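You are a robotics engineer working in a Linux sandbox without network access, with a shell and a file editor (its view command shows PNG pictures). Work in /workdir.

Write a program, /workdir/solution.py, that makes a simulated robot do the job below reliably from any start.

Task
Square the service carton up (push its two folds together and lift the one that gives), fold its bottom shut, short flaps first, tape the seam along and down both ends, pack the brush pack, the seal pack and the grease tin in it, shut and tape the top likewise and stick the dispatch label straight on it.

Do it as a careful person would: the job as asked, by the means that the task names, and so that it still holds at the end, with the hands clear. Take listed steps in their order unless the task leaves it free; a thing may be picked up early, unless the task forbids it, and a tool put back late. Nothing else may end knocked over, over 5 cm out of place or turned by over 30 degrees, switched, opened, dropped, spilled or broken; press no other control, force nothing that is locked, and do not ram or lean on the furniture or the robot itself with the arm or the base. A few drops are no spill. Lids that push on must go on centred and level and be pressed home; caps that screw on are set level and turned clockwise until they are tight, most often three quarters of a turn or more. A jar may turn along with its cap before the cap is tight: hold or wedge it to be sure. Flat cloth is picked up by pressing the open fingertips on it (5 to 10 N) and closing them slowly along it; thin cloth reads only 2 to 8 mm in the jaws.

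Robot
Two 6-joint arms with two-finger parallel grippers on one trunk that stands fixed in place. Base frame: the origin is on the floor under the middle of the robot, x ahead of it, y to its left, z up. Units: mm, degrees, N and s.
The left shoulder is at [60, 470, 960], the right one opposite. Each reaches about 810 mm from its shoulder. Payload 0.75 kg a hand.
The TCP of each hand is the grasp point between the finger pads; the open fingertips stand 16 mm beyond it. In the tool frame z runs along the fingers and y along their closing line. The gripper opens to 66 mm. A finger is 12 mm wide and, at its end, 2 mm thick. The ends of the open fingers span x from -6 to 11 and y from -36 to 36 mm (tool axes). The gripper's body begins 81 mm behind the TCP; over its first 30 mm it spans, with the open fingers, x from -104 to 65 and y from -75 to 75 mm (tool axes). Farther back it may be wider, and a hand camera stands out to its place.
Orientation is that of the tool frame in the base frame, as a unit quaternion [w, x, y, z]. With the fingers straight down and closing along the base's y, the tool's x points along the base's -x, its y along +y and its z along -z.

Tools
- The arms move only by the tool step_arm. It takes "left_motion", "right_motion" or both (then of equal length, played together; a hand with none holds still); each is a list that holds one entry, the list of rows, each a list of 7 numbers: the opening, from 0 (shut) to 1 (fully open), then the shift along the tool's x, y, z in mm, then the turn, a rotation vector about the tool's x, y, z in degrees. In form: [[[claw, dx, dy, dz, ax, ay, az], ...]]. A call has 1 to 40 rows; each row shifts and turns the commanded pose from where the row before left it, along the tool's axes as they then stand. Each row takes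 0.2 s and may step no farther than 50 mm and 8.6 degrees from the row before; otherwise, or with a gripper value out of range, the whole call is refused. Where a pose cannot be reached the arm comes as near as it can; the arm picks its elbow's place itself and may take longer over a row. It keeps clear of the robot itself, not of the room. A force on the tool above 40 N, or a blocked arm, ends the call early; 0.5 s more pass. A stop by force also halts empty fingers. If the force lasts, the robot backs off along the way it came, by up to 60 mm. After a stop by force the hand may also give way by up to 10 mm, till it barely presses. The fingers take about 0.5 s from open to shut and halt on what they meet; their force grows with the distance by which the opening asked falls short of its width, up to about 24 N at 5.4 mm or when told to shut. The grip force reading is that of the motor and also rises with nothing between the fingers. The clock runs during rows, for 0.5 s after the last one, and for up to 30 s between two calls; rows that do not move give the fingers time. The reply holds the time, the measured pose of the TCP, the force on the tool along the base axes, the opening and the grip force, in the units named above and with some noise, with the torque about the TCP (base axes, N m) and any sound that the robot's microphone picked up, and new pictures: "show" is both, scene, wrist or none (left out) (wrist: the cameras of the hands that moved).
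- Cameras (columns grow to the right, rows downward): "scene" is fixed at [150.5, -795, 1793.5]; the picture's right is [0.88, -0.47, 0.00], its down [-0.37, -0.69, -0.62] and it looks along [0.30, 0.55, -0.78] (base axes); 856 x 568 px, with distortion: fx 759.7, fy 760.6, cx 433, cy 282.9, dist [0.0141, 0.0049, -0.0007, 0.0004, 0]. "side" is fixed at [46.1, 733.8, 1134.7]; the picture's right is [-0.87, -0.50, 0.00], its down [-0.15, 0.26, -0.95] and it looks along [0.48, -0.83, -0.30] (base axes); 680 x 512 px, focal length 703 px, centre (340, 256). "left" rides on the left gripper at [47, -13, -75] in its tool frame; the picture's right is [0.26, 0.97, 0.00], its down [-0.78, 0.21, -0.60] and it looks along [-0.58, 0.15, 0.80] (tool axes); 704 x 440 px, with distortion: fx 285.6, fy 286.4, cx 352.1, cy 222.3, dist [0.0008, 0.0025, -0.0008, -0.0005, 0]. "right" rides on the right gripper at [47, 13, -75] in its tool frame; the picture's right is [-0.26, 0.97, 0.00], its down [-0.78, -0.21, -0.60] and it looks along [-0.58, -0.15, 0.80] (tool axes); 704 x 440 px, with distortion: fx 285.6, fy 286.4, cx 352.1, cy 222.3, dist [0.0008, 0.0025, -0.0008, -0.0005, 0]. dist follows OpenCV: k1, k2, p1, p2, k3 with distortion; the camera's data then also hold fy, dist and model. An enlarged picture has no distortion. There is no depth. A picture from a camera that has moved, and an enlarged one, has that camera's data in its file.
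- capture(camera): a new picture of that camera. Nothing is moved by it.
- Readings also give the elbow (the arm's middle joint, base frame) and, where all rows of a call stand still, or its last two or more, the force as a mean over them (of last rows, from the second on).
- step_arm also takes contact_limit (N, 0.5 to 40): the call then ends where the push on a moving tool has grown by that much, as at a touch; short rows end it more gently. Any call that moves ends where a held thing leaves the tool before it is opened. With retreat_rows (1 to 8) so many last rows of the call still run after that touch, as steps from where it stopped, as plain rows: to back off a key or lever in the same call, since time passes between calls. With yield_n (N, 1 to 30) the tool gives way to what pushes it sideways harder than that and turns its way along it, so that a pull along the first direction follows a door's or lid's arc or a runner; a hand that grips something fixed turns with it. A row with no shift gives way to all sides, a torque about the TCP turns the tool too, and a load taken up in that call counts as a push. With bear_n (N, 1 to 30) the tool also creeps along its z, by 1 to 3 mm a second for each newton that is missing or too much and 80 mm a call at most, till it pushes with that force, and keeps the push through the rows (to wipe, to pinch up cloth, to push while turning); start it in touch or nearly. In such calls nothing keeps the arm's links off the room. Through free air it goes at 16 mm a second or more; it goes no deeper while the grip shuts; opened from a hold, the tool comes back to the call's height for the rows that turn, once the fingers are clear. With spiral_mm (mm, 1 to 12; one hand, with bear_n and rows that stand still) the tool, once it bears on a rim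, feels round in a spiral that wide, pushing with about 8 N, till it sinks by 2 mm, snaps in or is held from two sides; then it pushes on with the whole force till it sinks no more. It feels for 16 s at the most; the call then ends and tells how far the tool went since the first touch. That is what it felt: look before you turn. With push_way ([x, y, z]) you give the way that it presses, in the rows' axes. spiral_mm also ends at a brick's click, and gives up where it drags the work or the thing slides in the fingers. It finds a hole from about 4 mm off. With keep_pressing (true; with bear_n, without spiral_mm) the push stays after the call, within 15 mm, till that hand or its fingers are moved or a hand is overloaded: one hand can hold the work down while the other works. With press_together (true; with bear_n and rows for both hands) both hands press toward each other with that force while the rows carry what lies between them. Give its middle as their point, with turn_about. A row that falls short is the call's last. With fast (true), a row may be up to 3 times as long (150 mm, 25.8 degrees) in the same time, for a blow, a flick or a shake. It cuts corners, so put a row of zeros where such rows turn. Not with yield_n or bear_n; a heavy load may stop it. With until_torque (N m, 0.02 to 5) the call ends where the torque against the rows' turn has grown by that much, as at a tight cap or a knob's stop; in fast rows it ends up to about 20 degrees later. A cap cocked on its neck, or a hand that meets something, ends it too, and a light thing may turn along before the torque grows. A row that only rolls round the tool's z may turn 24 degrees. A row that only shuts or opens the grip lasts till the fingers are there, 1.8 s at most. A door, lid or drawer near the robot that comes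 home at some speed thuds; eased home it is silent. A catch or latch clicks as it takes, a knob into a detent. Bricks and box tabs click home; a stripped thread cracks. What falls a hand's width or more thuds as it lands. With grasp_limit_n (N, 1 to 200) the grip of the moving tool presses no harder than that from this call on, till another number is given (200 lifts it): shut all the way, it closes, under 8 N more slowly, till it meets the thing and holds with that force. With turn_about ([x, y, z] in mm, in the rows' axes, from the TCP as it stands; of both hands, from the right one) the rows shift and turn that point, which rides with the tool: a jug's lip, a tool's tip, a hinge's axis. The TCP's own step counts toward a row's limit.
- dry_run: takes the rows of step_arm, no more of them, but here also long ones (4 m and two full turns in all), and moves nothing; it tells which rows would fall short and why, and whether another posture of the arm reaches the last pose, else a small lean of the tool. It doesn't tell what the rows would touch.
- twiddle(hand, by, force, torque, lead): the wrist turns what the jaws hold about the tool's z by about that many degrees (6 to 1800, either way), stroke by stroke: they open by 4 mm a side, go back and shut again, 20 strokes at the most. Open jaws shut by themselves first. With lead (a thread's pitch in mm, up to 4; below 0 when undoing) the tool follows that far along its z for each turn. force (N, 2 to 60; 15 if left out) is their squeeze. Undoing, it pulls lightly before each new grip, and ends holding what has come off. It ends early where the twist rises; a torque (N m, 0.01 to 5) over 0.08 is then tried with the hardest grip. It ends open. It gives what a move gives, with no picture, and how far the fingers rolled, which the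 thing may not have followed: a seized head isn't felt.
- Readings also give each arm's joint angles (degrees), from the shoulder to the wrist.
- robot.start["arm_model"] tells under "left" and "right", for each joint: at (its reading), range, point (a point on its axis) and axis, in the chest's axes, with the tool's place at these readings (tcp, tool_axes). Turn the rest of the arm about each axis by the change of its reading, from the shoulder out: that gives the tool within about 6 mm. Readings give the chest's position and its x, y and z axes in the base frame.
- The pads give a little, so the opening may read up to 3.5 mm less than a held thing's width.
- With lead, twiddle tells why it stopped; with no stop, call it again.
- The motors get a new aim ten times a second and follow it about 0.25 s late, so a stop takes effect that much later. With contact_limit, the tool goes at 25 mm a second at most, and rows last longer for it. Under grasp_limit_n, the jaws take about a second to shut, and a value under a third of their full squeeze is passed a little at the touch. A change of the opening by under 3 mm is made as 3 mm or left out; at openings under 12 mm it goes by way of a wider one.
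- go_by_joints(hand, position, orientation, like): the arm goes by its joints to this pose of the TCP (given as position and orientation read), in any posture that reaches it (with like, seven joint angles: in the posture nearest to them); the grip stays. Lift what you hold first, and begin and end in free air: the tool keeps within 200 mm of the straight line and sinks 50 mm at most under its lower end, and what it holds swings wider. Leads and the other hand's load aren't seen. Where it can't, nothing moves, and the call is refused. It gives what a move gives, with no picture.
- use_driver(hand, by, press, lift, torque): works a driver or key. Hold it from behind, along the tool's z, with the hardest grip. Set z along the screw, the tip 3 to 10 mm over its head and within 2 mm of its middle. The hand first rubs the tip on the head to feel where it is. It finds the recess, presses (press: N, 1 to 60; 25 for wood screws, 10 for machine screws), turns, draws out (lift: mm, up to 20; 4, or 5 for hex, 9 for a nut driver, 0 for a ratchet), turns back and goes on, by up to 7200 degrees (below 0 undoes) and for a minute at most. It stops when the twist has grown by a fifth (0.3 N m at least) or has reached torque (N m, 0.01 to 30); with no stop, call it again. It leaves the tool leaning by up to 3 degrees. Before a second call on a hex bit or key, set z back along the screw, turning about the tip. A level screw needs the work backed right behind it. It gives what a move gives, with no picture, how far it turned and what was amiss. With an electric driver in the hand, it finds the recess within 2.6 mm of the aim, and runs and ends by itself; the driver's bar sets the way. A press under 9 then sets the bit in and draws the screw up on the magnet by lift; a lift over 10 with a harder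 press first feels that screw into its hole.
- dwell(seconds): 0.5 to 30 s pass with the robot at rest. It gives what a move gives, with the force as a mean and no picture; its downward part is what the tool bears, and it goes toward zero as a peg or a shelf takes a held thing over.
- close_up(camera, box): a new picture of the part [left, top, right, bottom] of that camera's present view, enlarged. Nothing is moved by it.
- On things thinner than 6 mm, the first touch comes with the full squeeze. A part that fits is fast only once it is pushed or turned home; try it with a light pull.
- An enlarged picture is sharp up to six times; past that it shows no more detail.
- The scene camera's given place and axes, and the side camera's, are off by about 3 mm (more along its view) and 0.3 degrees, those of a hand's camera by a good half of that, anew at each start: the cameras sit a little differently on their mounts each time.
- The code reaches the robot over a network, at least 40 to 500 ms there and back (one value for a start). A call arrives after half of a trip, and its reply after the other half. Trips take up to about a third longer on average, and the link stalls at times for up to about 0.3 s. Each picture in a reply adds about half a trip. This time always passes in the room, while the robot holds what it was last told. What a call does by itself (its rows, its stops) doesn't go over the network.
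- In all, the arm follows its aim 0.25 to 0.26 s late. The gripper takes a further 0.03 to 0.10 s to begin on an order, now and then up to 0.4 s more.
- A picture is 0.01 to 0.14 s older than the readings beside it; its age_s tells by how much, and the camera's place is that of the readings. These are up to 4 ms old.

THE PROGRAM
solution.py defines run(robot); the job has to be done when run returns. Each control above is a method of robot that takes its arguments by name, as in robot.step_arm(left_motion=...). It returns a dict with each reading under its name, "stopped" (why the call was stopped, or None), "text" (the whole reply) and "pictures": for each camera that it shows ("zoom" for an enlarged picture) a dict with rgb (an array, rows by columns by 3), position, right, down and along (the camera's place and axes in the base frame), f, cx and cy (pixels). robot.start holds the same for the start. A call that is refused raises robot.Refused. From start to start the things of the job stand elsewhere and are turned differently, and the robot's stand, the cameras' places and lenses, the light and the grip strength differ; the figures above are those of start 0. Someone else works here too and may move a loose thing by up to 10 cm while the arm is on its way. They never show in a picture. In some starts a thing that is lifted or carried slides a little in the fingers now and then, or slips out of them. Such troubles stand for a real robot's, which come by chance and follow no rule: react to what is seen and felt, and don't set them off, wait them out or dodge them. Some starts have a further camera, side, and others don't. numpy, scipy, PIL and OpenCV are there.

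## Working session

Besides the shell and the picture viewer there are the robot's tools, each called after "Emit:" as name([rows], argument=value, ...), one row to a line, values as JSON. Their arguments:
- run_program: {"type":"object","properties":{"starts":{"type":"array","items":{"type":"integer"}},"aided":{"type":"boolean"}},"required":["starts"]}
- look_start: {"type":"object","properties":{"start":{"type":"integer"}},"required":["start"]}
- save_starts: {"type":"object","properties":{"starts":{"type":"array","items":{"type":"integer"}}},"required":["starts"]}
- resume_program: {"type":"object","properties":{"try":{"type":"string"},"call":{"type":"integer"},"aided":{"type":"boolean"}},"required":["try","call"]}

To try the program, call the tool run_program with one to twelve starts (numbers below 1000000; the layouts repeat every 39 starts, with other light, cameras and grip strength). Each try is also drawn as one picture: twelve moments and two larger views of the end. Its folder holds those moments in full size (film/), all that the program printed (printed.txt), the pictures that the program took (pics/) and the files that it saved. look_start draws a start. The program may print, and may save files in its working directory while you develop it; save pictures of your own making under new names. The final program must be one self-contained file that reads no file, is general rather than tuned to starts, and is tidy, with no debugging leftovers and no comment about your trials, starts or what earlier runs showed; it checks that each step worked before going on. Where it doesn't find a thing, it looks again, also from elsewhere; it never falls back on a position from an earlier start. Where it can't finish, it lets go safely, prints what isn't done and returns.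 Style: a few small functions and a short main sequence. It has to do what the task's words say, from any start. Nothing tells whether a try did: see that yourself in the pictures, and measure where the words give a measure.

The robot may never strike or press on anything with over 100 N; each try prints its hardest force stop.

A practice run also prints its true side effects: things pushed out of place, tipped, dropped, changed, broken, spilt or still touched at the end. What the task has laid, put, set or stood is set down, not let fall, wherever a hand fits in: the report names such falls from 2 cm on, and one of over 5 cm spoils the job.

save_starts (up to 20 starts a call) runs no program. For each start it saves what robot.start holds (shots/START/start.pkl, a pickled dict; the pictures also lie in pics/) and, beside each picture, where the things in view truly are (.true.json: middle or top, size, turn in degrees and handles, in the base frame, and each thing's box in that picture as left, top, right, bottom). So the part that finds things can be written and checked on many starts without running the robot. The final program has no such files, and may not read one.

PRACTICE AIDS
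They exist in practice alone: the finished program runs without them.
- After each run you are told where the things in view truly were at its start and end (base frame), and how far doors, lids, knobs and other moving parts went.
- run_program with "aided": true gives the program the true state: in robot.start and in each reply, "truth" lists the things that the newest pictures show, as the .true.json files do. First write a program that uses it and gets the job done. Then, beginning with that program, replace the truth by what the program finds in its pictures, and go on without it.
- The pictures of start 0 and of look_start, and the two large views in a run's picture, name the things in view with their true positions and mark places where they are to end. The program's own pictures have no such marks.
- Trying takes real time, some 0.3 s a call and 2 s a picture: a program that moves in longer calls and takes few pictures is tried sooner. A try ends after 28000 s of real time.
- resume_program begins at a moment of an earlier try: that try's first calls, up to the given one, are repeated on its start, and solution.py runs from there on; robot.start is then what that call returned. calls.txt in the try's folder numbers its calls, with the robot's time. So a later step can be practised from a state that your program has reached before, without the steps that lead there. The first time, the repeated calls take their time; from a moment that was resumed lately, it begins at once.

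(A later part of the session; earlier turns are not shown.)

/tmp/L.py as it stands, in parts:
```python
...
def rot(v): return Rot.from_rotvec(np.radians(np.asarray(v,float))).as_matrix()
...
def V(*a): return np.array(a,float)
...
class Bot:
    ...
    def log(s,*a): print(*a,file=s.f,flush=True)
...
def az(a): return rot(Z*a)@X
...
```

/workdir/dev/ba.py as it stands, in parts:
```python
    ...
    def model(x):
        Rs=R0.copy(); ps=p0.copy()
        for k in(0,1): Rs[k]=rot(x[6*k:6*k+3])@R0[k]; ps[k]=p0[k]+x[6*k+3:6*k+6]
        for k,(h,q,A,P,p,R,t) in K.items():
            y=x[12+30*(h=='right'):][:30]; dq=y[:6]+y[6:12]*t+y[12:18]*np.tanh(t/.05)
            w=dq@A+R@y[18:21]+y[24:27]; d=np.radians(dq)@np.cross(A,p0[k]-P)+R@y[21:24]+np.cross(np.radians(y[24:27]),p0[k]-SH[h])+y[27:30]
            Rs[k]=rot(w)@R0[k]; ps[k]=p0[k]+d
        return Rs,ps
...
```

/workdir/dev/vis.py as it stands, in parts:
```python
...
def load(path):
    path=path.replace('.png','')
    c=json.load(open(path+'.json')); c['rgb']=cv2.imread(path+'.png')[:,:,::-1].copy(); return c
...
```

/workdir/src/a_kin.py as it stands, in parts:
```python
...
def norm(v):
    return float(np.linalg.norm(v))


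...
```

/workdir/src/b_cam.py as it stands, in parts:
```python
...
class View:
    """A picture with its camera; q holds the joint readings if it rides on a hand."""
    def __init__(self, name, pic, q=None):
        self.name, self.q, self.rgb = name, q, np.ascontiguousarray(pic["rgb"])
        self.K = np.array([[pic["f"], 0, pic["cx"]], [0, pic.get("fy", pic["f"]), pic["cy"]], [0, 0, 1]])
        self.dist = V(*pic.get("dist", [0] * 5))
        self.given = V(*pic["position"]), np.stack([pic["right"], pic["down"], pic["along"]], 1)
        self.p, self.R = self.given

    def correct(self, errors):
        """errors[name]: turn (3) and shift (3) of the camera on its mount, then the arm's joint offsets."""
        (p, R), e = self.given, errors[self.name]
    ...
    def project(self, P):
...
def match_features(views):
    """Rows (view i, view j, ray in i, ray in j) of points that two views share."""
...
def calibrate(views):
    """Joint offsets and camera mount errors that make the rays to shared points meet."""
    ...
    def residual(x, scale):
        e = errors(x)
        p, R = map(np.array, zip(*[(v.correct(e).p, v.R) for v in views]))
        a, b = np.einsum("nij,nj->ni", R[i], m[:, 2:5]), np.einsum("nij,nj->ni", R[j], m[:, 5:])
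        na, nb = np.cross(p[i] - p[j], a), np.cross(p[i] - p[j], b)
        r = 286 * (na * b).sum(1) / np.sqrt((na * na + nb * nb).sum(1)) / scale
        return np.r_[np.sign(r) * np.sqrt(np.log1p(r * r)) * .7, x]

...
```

```bash
cd /workdir; for f in t8 t9 t10 l2 l3 c1 mock; do echo "#### $f"; cat dev/$f.py; done; cat mk.sh l.sh m.sh; nproc; free -g | head -2
```

```text
#### t8
def run(robot):
    b=Bot(robot); b.claw['right']=0; b.push['left']=-18*Z; b.anchor('left'); C,u,l=box(b); A=np.degrees(np.arctan2(u[1],u[0]))-90
    G=lambda s,z,g=0,F=0*Z:(*gun(C+s*u+(z-6)*Z+4*l,A,g),0,F)
    def st():
        b.pic('side'); t=b.truth.get('red tape gun'); p,R=b.pose('right')
        if t:
            c=V(*t['centre']); h=V(*t['handles'][0]); g=np.degrees(np.arctan2((h-c)@u,(h-c)[2]))-11.2; c_,s_=cs(g)
            b.log('     gun gam',round(g),'roller',V((c-C)@u-141.5*s_+50.5*c_,(c-C)@l,(c-C)[2]-141.5*c_-50.5*s_),t['tilt'],'q',b.joints('right'))
    b.swing('right',*gun(V(500,-380,980),A,0),v=120); b.go(right=G(-145,40),v=100); b.go(right=G(-140,-40),v=60); b.go(right=G(-130,-40),v=30)
    b.go(right=G(-76,-40),v=25,free=False)
    b.go(right=[G(-76,-10),G(-125,-10)],v=30,free=False); st()
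    b.go(right=[G(-125,25),G(-95,28,-5)],v=50); b.go(right=[G(-95,14,-5),G(-95,14,-5,-20*Z)],v=25); st()
    b.go(right=G(-25,14,-5,-20*Z),v=30,free=False); st(); b.zoom('side',C-80*u,160,'b')
    p,R=b.pose('left'); RL=tool(aim(-70,42),x=-Z); L=lambda z,F=0:(*tip(C+62*l+10*u+z*Z,RL),0,-F*Z)
    b.go(left=[(p,R),(p+45*Z,R),(p+45*Z+70*l,R,0),L(30)],v=80,free=False); b.go(left=[L(3),L(3,18)],v=40); b.carton()
    for s,F in((0,18),(25,16),(50,14),(75,12),(104,10)): b.go(right=G(s,14,-5,-F*Z),v=40,free=False,tag=f'F{F}'); st()
    b.go(right=G(108,45,0),v=40,free=False); st(); b.snap('d',C+0*u,300)
    b.go(right=G(108,70,12)); q0=b.near('right',*b.pose('right'),b.joints('right'))
    for j6 in(8,):
        q=q0.copy(); q[4]=j6; q[2]-=10; b.go(right=[chain('right',q0+(q-q0)*k)[2:] for k in np.linspace(0,1,10)]); b.log(b.joints('right'))
    q=b.near('right',*b.pose('right'),b.joints('right'))
    for steps in([-2]*8,[-4]*4,[-8]*2,[-16],[-30]):
      for miss in(0,1,3):
        p,R=chain('right',q)[2:]; rows=[]; qq=q.copy()
        for d in steps:
            qq[4]+=d; p1,R1=chain('right',qq)[2:]; R1=R1@rot(V(miss,0,0)); rows.append([0.,*map(float,R.T@(p1-p)),*map(float,rv(R.T@R1))]); p,R=p1,R1
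        r=robot.dry_run(right_motion=[rows]); b.log(steps,miss,r['text'][:330].replace('\n','|'))
#### t9
def run(robot):
    b=Bot(robot); b.claw['right']=0; b.push['left']=-18*Z; b.anchor('left'); C,u,l=box(b); A=np.degrees(np.arctan2(u[1],u[0]))-90
    G=lambda s,z,g=0,F=0*Z:(*gun(C+s*u+(z-6)*Z+4*l,A,g),0,F)
    def st():
        b.pic('side'); t=b.truth.get('red tape gun'); p,R=b.pose('right')
        if t:
            c=V(*t['centre']); h=V(*t['handles'][0]); g=np.degrees(np.arctan2((h-c)@u,(h-c)[2]))-11.2; c_,s_=cs(g)
            b.log('     gun gam',round(g),'roller',V((c-C)@u-141.5*s_+50.5*c_,(c-C)@l,(c-C)[2]-141.5*c_-50.5*s_),t['tilt'],'q',b.joints('right'))
    P=C+108*u+45*Z; W=pivot(b,'right',RP,P,*gun(P,A,66),True,40); Q=[]; q=b.q['right']
    for w in W: q=b.near('right',*w,q); Q.append(q)
    i=max(k for k,q in enumerate(Q) if q[4]>7); j=min(k for k,q in enumerate(Q) if q[4]<-7)
    b.go(right=W[:i+1],v=200); st(); b.snap('a',C+110*u,400)
    r=b.jump('right',*W[j],np.insert(Q[j],2,0)); st()
    b.go(right=W[j+1:],v=200); st(); b.snap('b',C+110*u,400)
    b.go(right=[G(140,35,68),G(140,-12,72)],v=60); st()
    b.go(right=[G(124,-12,72),G(110,-12,74,-6*u)],v=25); st()
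    b.go(right=G(110,-55,74,-6*u),v=25,free=False); st(); b.snap('c',C+110*u,260)
    for g in(55,45,35,25): b.go(right=G(112,-55,g,-4*u),v=60,w=15,free=False); st()
    b.snap('d',C+110*u,260)
#### t10
def run(robot):
    b=Bot(robot); b.claw['right']=0; b.push['left']=-18*Z; b.anchor('left'); C,u,l=box(b); A=np.degrees(np.arctan2(u[1],u[0]))-90
    G=lambda s,z,g=0,F=0*Z:(*gun(C+s*u+(z-6)*Z+4*l,A,g),0,F)
    def st():
        b.pic('side'); t=b.truth.get('red tape gun'); p,R=b.pose('right')
        if t:
            c=V(*t['centre']); h=V(*t['handles'][0]); g=np.degrees(np.arctan2((h-c)@u,(h-c)[2]))-11.2; c_,s_=cs(g)
            b.log('     gun gam',round(g),'roller',V((c-C)@u-141.5*s_+50.5*c_,(c-C)@l,(c-C)[2]-141.5*c_-50.5*s_),t['tilt'],'q',b.joints('right'))
    b.go(right=[G(140,35,68),G(140,-3,74)],v=60); st()
    b.go(right=[G(124,-3,74),G(112,-3,76,-3*u)],v=25); st()
    b.go(right=G(112,-30,76,-3*u),v=25,free=False); st(); b.snap('c',C+110*u,200)
    for g in(55,45,38,32,26,20): b.go(right=G(112,-38,g,-3*u),v=60,w=15,free=False); st()
    b.snap('d',C+110*u,200)
    b.go(right=G(100,-38,20,-3*u),v=30,w=15,free=False); st()
    b.go(right=G(100,-50,20,-3*u),v=30,w=15,free=False); st()
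    for s in(130,160,190,220): b.go(right=G(s,-30,20),v=60,w=15,free=False); st()
    b.snap('e',C+110*u,300)
#### l2
def lab(E,d,pitch,psi,depth):
    k=np.cross(Z,d); M=rot(k*pitch); n=M@Z; z=M@rot(Z*psi)@d; R=tool(z,y=-n)
    return (E+depth*d-14*z-R@V(2,0,0),R)
def run(robot):
    b=Bot(robot); b.claw['right']=0; b.claw['left']=0; C,u,l=box(b)
    p,R=b.pose('right'); b.go(right=(p+V(0,-60,120),R))
    p,R=b.pose('left'); b.go(left=[(p+80*Z,R),(p+V(0,200,140),R)]); b.pic('scene')
    t=b.seen['dispatch label']; P=V(*t['centre']); d=az(t['yaw']+90); E=P-57*d
    b.claw['left']=.5; L=lambda E,p=15:lab(E,d,p,-25,8)
    b.swing('left',*L(E-50*d+80*Z),flip=True); b.go(left=L(E-35*d),v=60); b.pic('left','w1'); b.snap('a',E,160)
    b.go(left=L(E),v=20,contact_limit=12); b.snap('b',E,160); b.pic('left','w2'); b.grip('left',0,6); b.snap('c',E,160); b.thing('dispatch label')
    b.go(left=L(E-10*d+25*Z),v=30); b.snap('d',E,160); b.thing('dispatch label'); b.thing('label feeder')
    b.go(left=L(E-30*d+130*Z),v=40); b.snap('e',E+80*Z,240); b.pic('left','w3'); b.thing('dispatch label'); b.thing('label feeder')
#### l3
def lab(E,d,pitch,psi,depth):
    k=np.cross(Z,d); M=rot(k*pitch); n=M@Z; z=M@rot(Z*psi)@d; R=tool(z,y=-n)
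    return (E+depth*d-14*z-R@V(2,0,0),R)
def run(robot):
    b=Bot(robot); b.claw['right']=0; b.claw['left']=0; C,u,l=box(b); d=-u; E=C+70*u+15*l
    L=lambda E,p=15,c=0:(*lab(E,d,p,-25,8),c)
    def st(n): b.snap(n,C+10*u,220); b.thing('dispatch label')
    p,R=b.pose('right'); b.go(right=(p+V(0,-200,0),R))
    p,R=b.pose('left'); b.go(left=(p+V(-60,0,90),R)); b.go(left=L(E+100*Z-12*u),v=100); st('a')
    b.go(left=L(E+55*Z-12*u),v=40); st('b')
    b.go(left=L(E+30*Z-4*u,20),v=30); st('c')
    b.go(left=L(E+10*Z,28),v=20); st('d')
    b.go(left=[L(E+10*Z,28,.12)]*4); st('e')
    b.go(left=L(E+16*Z+30*u,28,.12),v=20); st('f')
    b.go(left=L(E+66*Z+40*u,28,0),v=60); st('g')
#### c1
def run(robot):
    b=Bot(robot); rs=np.random.RandomState(1); D=[]
    PARK={'left':(V(250,450,1100),DOWN),'right':(V(250,-450,1100),DOWN)}
    for h in SH: b.swing(h,*PARK[h])
    D.append(('scene',None,b.pic('scene'))); D.append(('side',None,b.pic('side')))
    for h in SH:
        sg=1 if h=='left' else -1; P=[]
        while len(P)<26:
            p=V(rs.uniform(230,450),rs.uniform(-80,300) if h=='left' else rs.uniform(-500,-50),rs.uniform(930,1080)); t=V(rs.uniform(450,650),rs.uniform(-300,100),760)
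            R=tool(t-p,x=Z)@rot(Z*rs.uniform(-110,110))@rot(Y*35); q,d=ik(h,p,R,rs.rand()<.25)
            if d<590 and np.all(q>LO+12) and np.all(q<HI-12) and abs(q[4])>12 and R[2,2]<0 and (p-200*R[:,2])[0]>100: P.append((p,R,q))
        P.sort(key=lambda a:(a[2][4]<0,a[2][3]))
        for p,R,q in P:
            try: b.jump(h,p,R,np.insert(q,2,0))
            except robot.Refused: b.log('refused'); continue
            r=b.call('dwell',seconds=.5); D.append((h,{k:v for k,v in r.items() if k.startswith(h)},b.pic(h)))
        try: b.jump(h,*PARK[h])
        except robot.Refused: pass
    pickle.dump((D,b.seen),open('D.pkl','wb'))
#### mock
"""ideal offline robot: python3 dev/mock.py START -> runs solution.py, prints limit warnings"""
import sys,os,pickle,json,glob,importlib.util,numpy as np
sys.path.insert(0,'/workdir/dev')
from scipy.spatial.transform import Rotation as Rot
class Mock:
    class Refused(Exception): pass
    def __init__(s,n,m):
        s.m=m; s.start=pickle.load(open(f'/workdir/shots/{n}/start.pkl','rb')); T={}
        for f in glob.glob(f'/workdir/shots/{n}/pics/*.true.json'):
            d=json.load(open(f)); d=d['things'] if isinstance(d,dict) and 'things' in d else d
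            for t in d: T[t['name']]=t
        if n==1: T['red tape gun']={'name':'red tape gun','centre':[550,-436,769],'yaw':-9,'tilt':0,'foot_top_z':[740,798]}
        s.start['truth']=list(T.values()); s.r={k:v for k,v in s.start.items() if k!='pictures'}; s.r['text']=''
    def put(s,h,p,R):
        q=s.m.Bot.near(None,h,p,R,np.delete(s.r[h+'_joint angles'],2))
        s.r[h+'_position']=list(p); s.r[h+'_orientation']=s.m.R2quat(R); s.r[h+'_joint angles']=list(np.insert(q,2,0))
    def step_arm(s,**k):
        for h in('left','right'):
            for row in k.get(h+'_motion',[[]])[0]:
                p=np.array(s.r[h+'_position']); R=s.m.quat2R(s.r[h+'_orientation']); s.put(h,p+R@row[1:4],R@s.m.rot(row[4:])); s.r[h+'_width']=66*row[0]
        s.r['time_s']+=.5+.2*max(len(k.get(h+'_motion',[[]])[0]) for h in('left','right')); return dict(s.r)
    def go_by_joints(s,hand,position,orientation,like=None):
        if like: s.r[hand+'_joint angles']=list(like)
        s.put(hand,np.array(position),s.m.quat2R(orientation)); return dict(s.r)
    def dwell(s,**k): return dict(s.r)
    def capture(s,camera,**k): p=s.start['pictures'][camera]; return {'pictures':{camera:p,'zoom':p},'truth':s.r['truth']}
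    close_up=capture
if __name__=='__main__':
    os.makedirs('/tmp/mock',exist_ok=True); os.chdir('/tmp/mock'); open('log.txt','w')
    sp=importlib.util.spec_from_file_location('sol','/workdir/solution.py'); m=importlib.util.module_from_spec(sp); sp.loader.exec_module(m)
    m.run(Mock(int(sys.argv[1]),m)); L=open('log.txt').read().split('\n')
    bad=[l+'  @'+next((x for x in L[i:] if x.startswith('#')),'')[:30] for i,l in enumerate(L) if '!!' in l]; print('\n'.join(bad[:12]) or 'no limits')
#!/bin/bash
cd /workdir; cat $(for f in "$@"; do echo dev/$f.py; done) > solution.py; python3 -m py_compile solution.py
#!/bin/bash
# l.sh [n] [cols]  (P=1 keeps positions)
cd /workdir; d=$(ls -d runs/* | tail -${1:-1} | head -1); echo $d
if [ -z "$P" ]; then sed 's/ p\[[^]]*\]//g; s/ w0.0//g; s/stopped in row/row/; s/the force on the tool//; s/  */ /g' $d/log.txt; else sed 's/  */ /g' $d/log.txt; fi | cut -c1-${2:-150}; tail -5 $d/printed.txt | cut -c1-300
#!/bin/bash
# m.sh cols width names...  (montage from last run)
cd /workdir; d=${RUN:-$(ls -d runs/* | tail -1)}; c=$1; w=$2; shift 2; cd $d
python3 -c "
import sys; sys.path.insert(0,'/workdir/dev')
from vis import *
fs=[f for a in sys.argv[1:] for f in sorted(glob.glob(a+'.png'))]
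ims=[]
for f in fs:
    i=cv2.imread(f); i=cv2.resize(i,($w,int(i.shape[0]*$w/i.shape[1])),interpolation=cv2.INTER_AREA); i=(255*(i/255.)**.75).astype(np.uint8); cv2.putText(i,f[:-4],(4,14),0,.5,(0,255,0)); ims.append(i)
montage(ims,$c,$w)" "$@"
2
               total        used        free      shared  buff/cache   available
Mem:               3           0           3           0           0           3
```

View /workdir/start0/pics/000_scene.png

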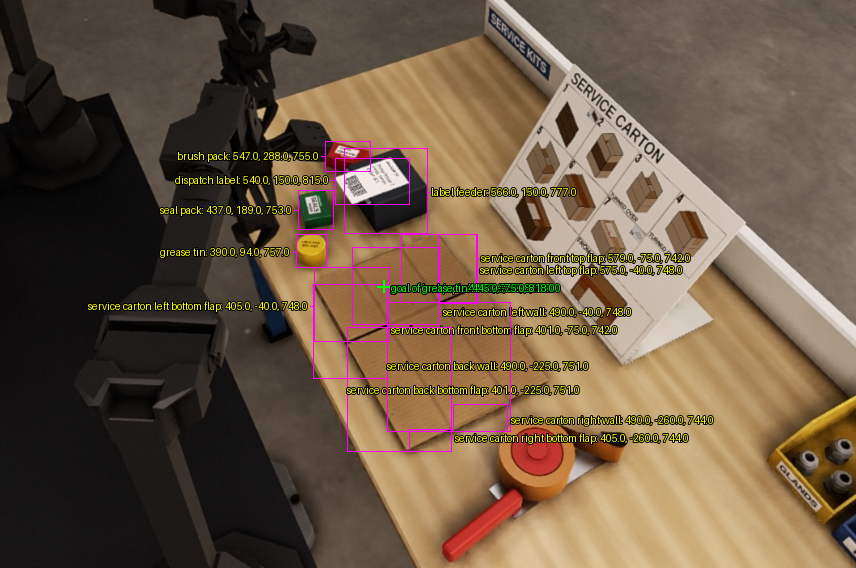

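```bash
cd /workdir; cat dev/lay.py dev/vis.py; python3 dev/lay.py 2>&1 | head -45 | cut -c1-200
```

```text
import json,glob,numpy as np
def layout(s):
    T={}
    for f in glob.glob(f'/workdir/shots/{s}/pics/*.true.json'):
        d=json.load(open(f)); d=d['things'] if isinstance(d,dict) and 'things' in d else d
        for t in d: T[t['name'].replace('service carton ','').replace('service ','')]=t
    return T
if __name__=='__main__':
    for s in range(39):
        T=layout(s); f=lambda k:(f"{T[k]['centre'][0]:4.0f},{T[k]['centre'][1]:4.0f},{T[k]['yaw']:4.0f}" if k in T else ' '*14)
        print(s,'|'.join(f(k) for k in ['carton','label feeder','red tape gun','brush pack','seal pack','grease tin']))
import numpy as np, cv2, json, pickle, glob
np.set_printoptions(precision=1, suppress=True, linewidth=200)
def load(path):
    path=path.replace('.png','')
    c=json.load(open(path+'.json')); c['rgb']=cv2.imread(path+'.png')[:,:,::-1].copy(); return c
def project(c,P):
    P=np.asarray(P,float); d=P-np.array(c['position'])
    z=d@np.array(c['along']); x=d@np.array(c['right'])/z; y=d@np.array(c['down'])/z
    k=c.get('dist')
    if k is not None:
        r2=x*x+y*y; s=1+k[0]*r2+k[1]*r2*r2+k[4]*r2**3
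        x,y=x*s+2*k[2]*x*y+k[3]*(r2+2*x*x), y*s+k[2]*(r2+2*y*y)+2*k[3]*x*y
    return np.stack([c['f']*x+c['cx'],c.get('fy',c['f'])*y+c['cy']],-1)
def ray(c,uv):
    uv=np.asarray(uv,float).reshape(-1,1,2)
    K=np.array([[c['f'],0,c['cx']],[0,c.get('fy',c['f']),c['cy']],[0,0,1]])
    n=cv2.undistortPoints(uv,K,np.array(c.get('dist',[0]*5),float)).reshape(-1,2)
    d=n[:,:1]*np.array(c['right'])+n[:,1:]*np.array(c['down'])+np.array(c['along'])
    return d/np.linalg.norm(d,axis=1)[:,None]
def onplane(c,uv,z):
    d=ray(c,uv); p=np.array(c['position']); return p+d*((z-p[2])/d[:,2:])
def rect(c,o,yaw,z,xr,yr,s=2,grid=20):
    a=np.radians(yaw); ex=np.array([np.cos(a),np.sin(a),0]); ey=np.array([-ex[1],ex[0],0])
    X,Y=np.meshgrid(np.arange(xr[0],xr[1],1/s),np.arange(yr[1],yr[0],-1/s))
    P=np.array([o[0],o[1],z])+X[...,None]*ex+Y[...,None]*ey
    uv=project(c,P).astype(np.float32)
    im=cv2.remap(c['rgb'],uv[...,0],uv[...,1],cv2.INTER_CUBIC)[:,:,::-1].copy()
    if grid:
        for x in range(int(np.ceil(xr[0]/grid))*grid,int(xr[1]),grid):
            for y in range(int(np.ceil(yr[0]/grid))*grid,int(yr[1]),grid):
                cv2.circle(im,(int((x-xr[0])*s),int((yr[1]-y)*s)),1,(255,255,0) if x and y else (255,0,0),-1)
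            cv2.putText(im,str(x),(int((x-xr[0])*s)-10,12),0,0.35,(255,255,255))
        for y in range(int(np.ceil(yr[0]/grid))*grid,int(yr[1]),grid): cv2.putText(im,str(y),(0,int((yr[1]-y)*s)+4),0,0.35,(255,255,255))
    return im
def montage(ims,cols,w=None,out='/tmp/m.png'):
    ims=[cv2.imread(i) if isinstance(i,str) else i for i in ims]
    w=w or ims[0].shape[1]; h=max(int(i.shape[0]*w/i.shape[1]) for i in ims)
    o=np.zeros((h*((len(ims)+cols-1)//cols),w*cols,3),np.uint8)
    for k,i in enumerate(ims):
        hh=int(i.shape[0]*w/i.shape[1]); o[k//cols*h:k//cols*h+hh,k%cols*w:k%cols*w+w]=cv2.resize(i,(w,hh),interpolation=cv2.INTER_AREA)
    cv2.imwrite(out,o)
def rect3(c,o,ex,ey,xr,yr,s=2,grid=20,gamma=1):
    X,Y=np.meshgrid(np.arange(xr[0],xr[1],1/s),np.arange(yr[1],yr[0],-1/s))
    P=np.array(o)+X[...,None]*ex+Y[...,None]*ey
    uv=project(c,P).astype(np.float32)
    im=cv2.remap(c['rgb'],uv[...,0],uv[...,1],cv2.INTER_CUBIC)[:,:,::-1].copy()
    im=(255*(im/255.)**gamma).astype(np.uint8)
    if grid:
        for x in range(int(np.ceil(xr[0]/grid))*grid,int(xr[1]),grid):
            for y in range(int(np.ceil(yr[0]/grid))*grid,int(yr[1]),grid):
                cv2.circle(im,(int((x-xr[0])*s),int((yr[1]-y)*s)),1,(255,255,0) if x and y else (0,0,255),-1)
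            cv2.putText(im,str(x),(int((x-xr[0])*s)-10,12),0,0.35,(0,0,255))
        for y in range(int(np.ceil(yr[0]/grid))*grid,int(yr[1]),grid): cv2.putText(im,str(y),(0,int((yr[1]-y)*s)+4),0,0.35,(0,0,255))
    return im
0  490, -75, -90| 566, 150, -90|              | 547, 288, 131| 437, 189,-103| 390,  94, -34
1  435, -66,-100| 551, 217, -91|              | 335, 120,  16| 433, 399,-142| 553, 334,  23
2  354,-275, -97|              | 447,-612, -12| 306, 189,  71| 288,  50, 180| 302, -99,-169
3  480,-162, -79| 569,  93, -70|              | 378,  35, -43| 435, 185,  82| 547, 266,  74
4  490,-175, -90| 566,  50, -90|              | 395,  10,  -6| 395,  95,   7| 386, 198,  -5
5  455,-137, -63| 546,  99, -81|              | 425, 149,-113| 520, 226, 100| 500, 329,  67
6  426,-293,-101|              |              | 390, 146,  69| 292,-101, 168| 292,  79,-111
7  460,-196, -98| 478,  80, -81|              | 350,  64,-108| 416, 264, 115| 592, 222, 180
8               | 581, -28, -84|              | 385, -53, -69| 403,  71,-115| 517, 129, 125
9  437,-236, -63| 571, -25, -91|              | 292, -99, -89| 436,  50,-124| 416, 160, 142
10  484,-246, -96| 495,  45, -60|              | 341, -29,   4| 326,  68,  -7| 335, 145,  80
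11  490,-125, -90| 566, 100, -90|              | 395,  60,  -6| 361, 140,  71| 362, 260,  18
12               |              |              | 336,  43,  26| 483, 193,  78| 386, 166,-111
13  412,-256, -75| 598, -20,-111|              | 445, -44,  57| 606, 123,-166| 468,  61, 131
14               |              |              | 550, 151,  87| 434, 122,-134| 400, -35, -47
15  495,-100,-103| 589, 155, -83|              | 362, 147, -49| 409, 282,  -6| 364, 364,-124
16  490,-175, -90| 566,  50, -90|              | 433,   1, -93| 498, 192, -44| 408, 209, 148
17  440,-125, -90| 516, 100, -90|              | 303,  32, -78| 403, 181,  15| 303, 224, -46
18  444,-225, -98| 538,  60, -98|              | 327, -26,  61| 353, 134, 116| 516, 195,-123
19  409,-250, -69| 462,  -6, -84|              | 409, 125,  74| 322,  97, 176| 482, 248, -86
20  484,-120,-110| 622,  96,-102|              | 410, 250, -95| 442, 102, 127| 489, 282, -77
21  401,-198, -94| 518,  88,-110|              | 335,  25,  84| 298, 150,  -2| 403, 251, 136
22  433,-195,-102|              |              | 377,  53,-129| 319, 177, 153| 470, 257, 161
23  436,-185, -99| 472,  23, -98|              | 357, 152,  13| 336, 295,  58| 555, 202, 141
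24  341, -97,-102| 442, 138,-108|              | 293, 130,-103| 423, 265,   0| 454, 364, -72
25  440,-175, -90| 516,  50, -90|              | 419, 259,-136| 394,  10,  10| 521, 164, 105
26  432,-187, -95|              |              | 596, 182, 134| 463, 134, -48| 430,  17, -18
27  460,-240, -61|              |              | 408, -65, -16| 373,  60, 151| 398, 201,  18
28  461,-168, -60| 590,  66, -87|              | 469,  47,-105| 556, 233,-166| 426, 234,-128
29  460,-236, -80| 572, -17, -98|              | 356,   1,  23| 320, 146,-124| 462, 184, -98
30               | 608,  95, -94|              | 454,  67, 150| 477, 187,   5| 456, 291, 162
31  438,-176, -82| 444,  99, -82|              | 317,  49,   1| 314, 159,-126| 422, 261, -79
32  496,-150, -97| 533, 132, -87|              | 404,  49, -12| 395, 209, -70| 547, 284, 129
33  440,-225, -90| 516,   0, -90|              | 419, 194,-172| 297, 142, -98| 467, 108,  23
34  513,-198,-124| 544,  95,-101|              | 405,  55,  36| 370, 175, -69| 494, 222, -80
35  417,-114, -88| 516, 100, -90|              | 497, 232,-100| 366, 116, -73| 346, 231, 120
36  380,-224, -65| 486,  94, -99|              | 374, -37,  -7| 332,  88, 139| 341, 264,-160
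37  402,-241,-102| 476,  53, -78|              | 336, -70, -12| 316,  51,  14| 402, 195, -55
38  440,-125, -90| 516, 100, -90|              | 425, 316, -18| 294, 198,   2| 410, 221,-177
```

```bash
cd /workdir; cat > src/c_fit.py <<'E'
# ---------------------------------------------------------------- fitting shapes to pictures

def colours(view, P):
    """Log colour that the view shows at the points P; nan outside the picture."""
    uv = np.float32(view.project(P)).reshape(-1, P.shape[-2], 2)
    found = [cv2.remap(view.log, part[..., 0], part[..., 1], cv2.INTER_LINEAR, borderValue=[np.nan] * 3)
             for part in np.array_split(uv, len(uv) // 30000 + 1)]
    return np.concatenate(found).reshape(P.shape)


def hidden(eye, P, faces):
    """Which of the points lie behind one of the parallelograms."""
    o, a, b = faces[:, 0], faces[:, 1] - faces[:, 0], faces[:, 3] - faces[:, 0]
    n = np.cross(a, b)
    d = eye - P
    far = np.linalg.norm(d, axis=1)[:, None]
    t = ((o * n).sum(1) - P @ n.T) / (d @ n.T + 1e-9)
    hit = P[:, None] + t[..., None] * d[:, None] - o
    nn = (n * n).sum(1)
    i, j = (np.cross(hit, b) * n).sum(2) / nn, (np.cross(a, hit) * n).sum(2) / nn
    return ((t * far > 6) & (t < 1) & (np.minimum(i, j) > .01) & (np.maximum(i, j) < .99)).any(1)


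def fit_edges(views, model, x, spread, reach=36):
    """Parameters near x that lay the model's edges on edges in the views, and the share of them that is seen.

    model(x) gives its edges (n, 2, 3) and the faces (m, 4, 3) that may hide them."""
    x0, x, spread, rng = V(*x), V(*x), V(*spread), np.random.default_rng(0)
    ends = model(x)[0]
    cuts = [np.arange(4, norm(b - a) - 3, 8) / norm(b - a) for a, b in ends]
    which, part = np.repeat(np.arange(len(ends)), list(map(len, cuts))), np.concatenate(cuts)[:, None]

    def points(x):
        e = model(x)[0][which]
        return e[:, 0] * (1 - part) + e[:, 1] * part

    for width, blurs in ((1, (5, 4, 3, 3, 2, 2, 1.5, 1.5)), (.25, (1.5, 1.2, 1, 1, .7, .7))):
        P, (ends, faces) = points(x), model(x)
        along = ends[which, 1] - ends[which, 0]
        along /= np.linalg.norm(along, axis=1)[:, None]
        moves = np.array([(points(x + d * .1) - P) * 10 for d in np.diag(spread)])
        profiles, gains = [], []
        for v in views:
            across = np.cross(along, P - v.p)
            across /= np.linalg.norm(across, axis=1)[:, None]
            grid = (P[:, None, None] + along[:, None, None] * V(-4, -2, 0, 2, 4)[:, None, None]
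                    + across[:, None, None] * np.arange(-reach - 1, reach + 2)[:, None])
            c = colours(v, grid).mean(1)
            step = c[:, 2:] - c[:, :-2]
            grey = step.mean(2, keepdims=True)
            g = (grey[..., 0] ** 2 + 4 * ((step - grey) ** 2).sum(2)) / .08 ** 2
            seen = ~hidden(v.p, P, faces) & np.isfinite(g[:, reach]) & ((P - v.p) @ v.R[:, 2] > 30)
            profiles.append(np.nan_to_num(g / (1 + g))[seen])
            gains.append((moves * across).sum(2)[:, seen])
        profiles, gains = np.float32(np.concatenate(profiles)), np.float32(np.concatenate(gains, 1))
        if len(profiles) < 20:
            return x, 0.0
        profiles -= cv2.blur(profiles, (15, 1)) * .7
        mean, cov, rows = 0 * x, np.eye(len(x)) * width ** 2, np.arange(len(profiles))
        for blur in blurs:
            soft = cv2.GaussianBlur(profiles, (0, 1), blur, borderType=cv2.BORDER_CONSTANT) * max(1, blur) ** .5
            tries = rng.multivariate_normal(mean, cov, 1200)
            at = np.clip(np.float32(tries) @ gains + reach + .5, 0, 2 * reach).astype(int)
            score = soft[rows, at].sum(1) - .5 * ((tries + (x - x0) / spread) ** 2).sum(1)
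            best = tries[np.argsort(score)[-40:]]
            mean, cov = best.mean(0), np.cov(best.T) * 1.5 + np.eye(len(x)) * 1e-4
        x = x + mean * spread
    at = np.clip(mean @ gains + reach + .5, 0, 2 * reach).astype(int)
    return x, float((cv2.dilate(profiles, np.ones((1, 3)))[rows, at] > .15).mean())


def sheet(o, a, b):
    """Corners of the parallelogram that a and b span from o."""
    return np.array([o, o + a, o + a + b, o + b])


def outlined(faces):
    faces = np.array(faces)
    return np.stack([faces, np.roll(faces, -1, 1)], 2).reshape(-1, 2, 3), faces


E
python3 - <<'E'
import re
s=open('/workdir/src/b_cam.py').read()
s=s.replace('''        self.p, self.R = self.given

    def correct''','''        self.p, self.R = self.given
        self.log = np.log(cv2.GaussianBlur(np.float32(self.rgb), (0, 0), .7) + 12)

    def correct''')
open('/workdir/src/b_cam.py','w').write(s)
E
cat > dev/off.py <<'E'
import pickle,sys,time,glob
for f in sorted(glob.glob('/workdir/src/[a-z]_*.py')): exec(open(f).read())
np.set_printoptions(precision=1,suppress=True,linewidth=200)
def draw(v,model,x,col=(0,255,0),im=None,s=1):
    if im is None: im=cv2.resize((255*(v.rgb[...,::-1]/255.)**.75).astype(np.uint8),None,fx=s,fy=s)
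    E,F=model(x)
    for a,b in E:
        P=a+(b-a)*np.linspace(0,1,int(norm(b-a)/6)+2)[:,None]; P=P[~hidden(v.p,P,F)&((P-v.p)@v.R[:,2]>30)]
        for u in v.project(P)*s+(s-1)/2: cv2.circle(im,(int(round(u[0])),int(round(u[1]))),1,col,-1)
    return im
def montage(ims,cols,w,out='/tmp/m.png'):
    h=max(int(i.shape[0]*w/i.shape[1]) for i in ims); o=np.zeros((h*((len(ims)+cols-1)//cols),w*cols,3),np.uint8)
    for k,i in enumerate(ims):
        hh=int(i.shape[0]*w/i.shape[1]); o[k//cols*h:k//cols*h+hh,k%cols*w:k%cols*w+w]=cv2.resize(i,(w,hh),interpolation=cv2.INTER_AREA)
    cv2.imwrite(out,o)
E
cat > dev/caltest.py <<'E'
exec(open('/workdir/dev/off.py').read())
def label(x):
    a=az(x[3]); b=np.cross(Z,a); return outlined([sheet(x[:3]-38*a-57*b,76*a,114*b)])
for run in sys.argv[1:]:
    D,seen=pickle.load(open(run+'/D.pkl','rb')); t=seen['dispatch label']; x0=V(*t['centre'],t['yaw'])
    views=[View(h,c,None if r is None else np.delete(r[h+'_joint angles'],2)) for h,r,c in D if h!='side']
    for sub in(views[:1]+views[1::3],views[:1]+views[2::3],views[:1]+views[3::4]):
        t=time.time(); e=calibrate(sub); [v.correct(e) for v in views]
        print(len(sub),'%.0fs'%(time.time()-t),e['left'][6:],e['right'][6:],end=' ')
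        for h in('left','right'):
            x,q=fit_edges([v for v in views if v.name==h],label,x0,[8,8,8,2]); print(h[0],x-x0,round(q,2),end=' ')
        print()
E
python3 dev/caltest.py runs/060_start{0,3,21}
```

```text
19 7s [-1.4 -0.2  0.2  1.1  0.7 -0.8] [-0.6  0.  -0.4  4.3 -2.5  0.6] l [3.2 7.9 1.9 0.6] 0.92 r [3.9 5.4 2.7 1.2] 0.94 
18 6s [-1.4 -0.4  0.3  1.2  0.7 -0.9] [-0.5 -0.4 -0.2  4.2 -2.6  0.6] l [3.8 8.7 2.7 0.7] 0.92 r [3.3 9.  2.2 1.3] 0.94 
14 4s [-1.2 -0.2  0.1  1.1  0.7 -0.8] [-0.7 -0.3 -0.1  4.2 -2.6  0.5] l [2.8 5.8 1.7 0.6] 0.92 r [3.4 4.2 2.3 1.1] 0.94 
19 6s [-0.5  0.3  0.1  0.5 -1.3  0.6] [ 0.6  0.5 -0.3 -0.8 -2.1 -2.9] l [ 4.5  2.3 -1.1  0. ] 0.94 r [ 3.2 -0.6  0.2 -0.4] 0.97 
18 6s [-0.5  0.1  0.3  0.5 -1.3  0.6] [ 0.6  0.3 -0.2 -0.8 -2.1 -2.9] l [ 3.2  1.4 -0.3 -0. ] 0.95 r [ 1.6 -0.8  0.9 -0.2] 0.97 
14 5s [-0.5  0.   0.2  0.5 -1.3  0.6] [ 0.5  0.3 -0.2 -0.8 -2.1 -3. ] l [ 4.   1.3 -0.8  0. ] 0.94 r [ 2.8 -1.4  0.6 -0.3] 0.97 
19 6s [ 0.2  0.3 -0.4  2.2 -1.2 -3.4] [-2.  -0.   0.   2.7  3.2  5.5] l [-0.6 -6.4  0.6 -0.1] 0.94 r [ 2.4 -6.9 -1.1 -0.7] 0.95 
18 5s [ 0.3  0.2 -0.4  2.2 -1.2 -3.4] [-1.8 -0.2  0.2  2.7  3.2  5.6] l [-1.1 -6.8  0.8 -0.4] 0.94 r [-0.7 -7.8  0.1 -0.4] 0.95 
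14 4s [ 0.1  0.2 -0.4  2.2 -1.2 -3.3] [-1.9 -0.   0.   2.7  3.2  5.4] l [-0.1 -6.2  0.1 -0.2] 0.94 r [ 1.5 -6.6 -1.2 -0.6] 0.95 
```

```bash
cd /workdir; cat > /tmp/t1.py <<'E'
exec(open('/workdir/dev/off.py').read())
np.set_printoptions(precision=2)
def label(x):
    a=az(x[3]); b=np.cross(Z,a); return outlined([sheet(x[:3]-38*a-57*b,76*a,114*b)])
def cal2(views,m,extra):
    i, j = m[:, :2].T.astype(int)
    hand = [.12] * 3 + [1.2] * 3 + [1, 1, 1, 2.5, 2.5, 2.5]
    spread = V(*hand, *hand, *[.25] * 3, 2.5, 2.5, 5, *extra)
    def put(x,views):
        x=x*spread; e=dict(zip(("left", "right", "scene"), np.split(x[:30], [12, 24])))
        for v in views:
            v.correct(e)
            if v.q is not None:
                M=rot(x[30:33]); k=36 if v.name=='left' else 39; v.p=M@(v.p+x[k:k+3]-960*Z)+960*Z+x[33:36]; v.R=M@v.R
    def residual(x, scale):
        put(x,views)
        p, R = map(np.array, zip(*[(v.p, v.R) for v in views]))
        a, b = np.einsum("nij,nj->ni", R[i], m[:, 2:5]), np.einsum("nij,nj->ni", R[j], m[:, 5:])
        na, nb = np.cross(p[i] - p[j], a), np.cross(p[i] - p[j], b)
        r = 286 * (na * b).sum(1) / np.sqrt((na * na + nb * nb).sum(1)) / scale
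        return np.r_[np.sign(r) * np.sqrt(np.log1p(r * r)) * .7, x]
    x = np.zeros(len(spread))
    for scale in (8, 2, .6):
        s = least_squares(residual, x, args=(scale,), max_nfev=15); x=s.x
    return x*spread,s.cost,lambda vs:put(x,vs)
for run in sys.argv[1:]:
    D,seen=pickle.load(open(run+'/D.pkl','rb')); t=seen['dispatch label']; x0=V(*t['centre'],t['yaw'])
    views=[View(h,c,None if r is None else np.delete(r[h+'_joint angles'],2)) for h,r,c in D if h!='side']
    print('scene raw',fit_edges(views[:1],label,x0,[8,8,.1,2])[0]-x0)
    sub=views[:1]+views[1::2]; m=match_features(sub); print(len(m),(m[:,0]==0).sum(),((m[:,0]>0)&(m[:,0]<14)&(m[:,1]>=14)).sum())
    for extra in([1e-3]*12,[1e-3,1e-3,1]+[1e-3]*9,[1e-3]*6+[4]*6):
        x,c,put=cal2(sub,m,extra); put(views)
        print('%.0f'%c,x[6:9],x[18:21],'sc',x[24:30],'ex',x[32],x[36:],end=' ')
        for h in('left','right'):
            y,q=fit_edges([v for v in views if v.name==h],label,x0,[8,8,8,2]); print(h[0],(y-x0).round(1),end=' ')
        print()
E
python3 /tmp/t1.py runs/060_start{0,3,21}
```

```text
scene raw [-4.69 12.81  0.    0.  ]
3678 532 611
629 [-1.42 -0.27  0.19] [-0.61 -0.13 -0.3 ] sc [ 0.03  0.47 -0.76  1.5  -3.4   3.84] ex -1.2036228776921166e-05 [ 0.  0.  0. -0. -0. -0.] l [3.7 8.6 2.3 0.7] r [3.5 6.5 3.  1.3] 
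624 [-1.44 -0.27  0.19] [-0.59 -0.13 -0.31] sc [-0.14  0.62 -0.2   1.3  -1.91  0.73] ex -0.7978601195087023 [-0.  0.  0. -0. -0. -0.] l [5.4 1.  2.3 0.1] r [5.9 0.1 2.4 0.8] 
614 [-0.91  0.08  0.03] [-1.07 -0.27 -0.25] sc [-0.12  0.49 -0.36  1.21 -1.42  2.15] ex -3.7785201595270322e-06 [ 1.17 -0.89  1.95 -5.65 -0.9  -3.15] l [2.1 3.2 2.  0.6] r [3.1 3.2 0.5 0.9] 
scene raw [1.47 9.24 0.   0.22]
4225 365 1003
530 [-0.54  0.07  0.23] [ 0.56  0.35 -0.21] sc [-0.1   0.23  0.07  2.59  0.89  1.12] ex -2.411389768161512e-06 [ 0.  0.  0. -0.  0. -0.] l [ 4.3  2.3 -0.5  0.2] r [ 2.8 -0.5  0.7 -0.1] 
530 [-0.54  0.07  0.23] [ 0.56  0.35 -0.21] sc [-0.13  0.25  0.17  2.4   1.22  0.24] ex -0.15990382907316505 [-0.  0.  0. -0.  0. -0.] l [ 4.8  0.9 -0.1 -0.1] r [ 3.3 -2.1  0.9 -0.1] 
526 [-0.41  0.23  0.16] [ 0.4   0.29 -0.19] sc [-0.09  0.18  0.16  1.86  1.03  0.38] ex -3.6633470644309355e-08 [-1.03  1.34  2.18 -2.98  1.68 -0.05] l [2.7 2.4 0.5 0.1] r [ 1.3  0.6  1.  -0. ] 
scene raw [ 3.1  -2.72  0.    0.06]
3667 413 554
777 [ 0.19  0.36 -0.49] [-1.9   0.03  0.06] sc [-0.09  0.29  0.51 -1.61 -1.39 10.88] ex 1.612969486346115e-05 [-0.  0. -0.  0. -0.  0.] l [ 0.3 -6.6 -0.3 -0.5] r [ 0.7 -7.9 -0.6 -0. ] 
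769 [ 0.21  0.35 -0.48] [-1.9   0.    0.09] sc [-0.21  0.11 -0.05  0.37 -0.01  4.56] ex 0.9536785412122915 [-0.  0. -0.  0. -0.  0.] l [-1.4  1.3 -0.2  0.3] r [-0.6  0.4 -0.3 -0. ] 
768 [-0.33  0.28 -0.46] [-1.05  0.01  0.08] sc [-0.14  0.2   0.18  0.03  0.17  4.4 ] ex 5.08156055443637e-06 [-5.58  3.11  0.74  5.51 -1.17  1.34] l [-2.7  0.7  1.4 -0.1] r [-2.3 -2.9  0.6  0. ] 
```

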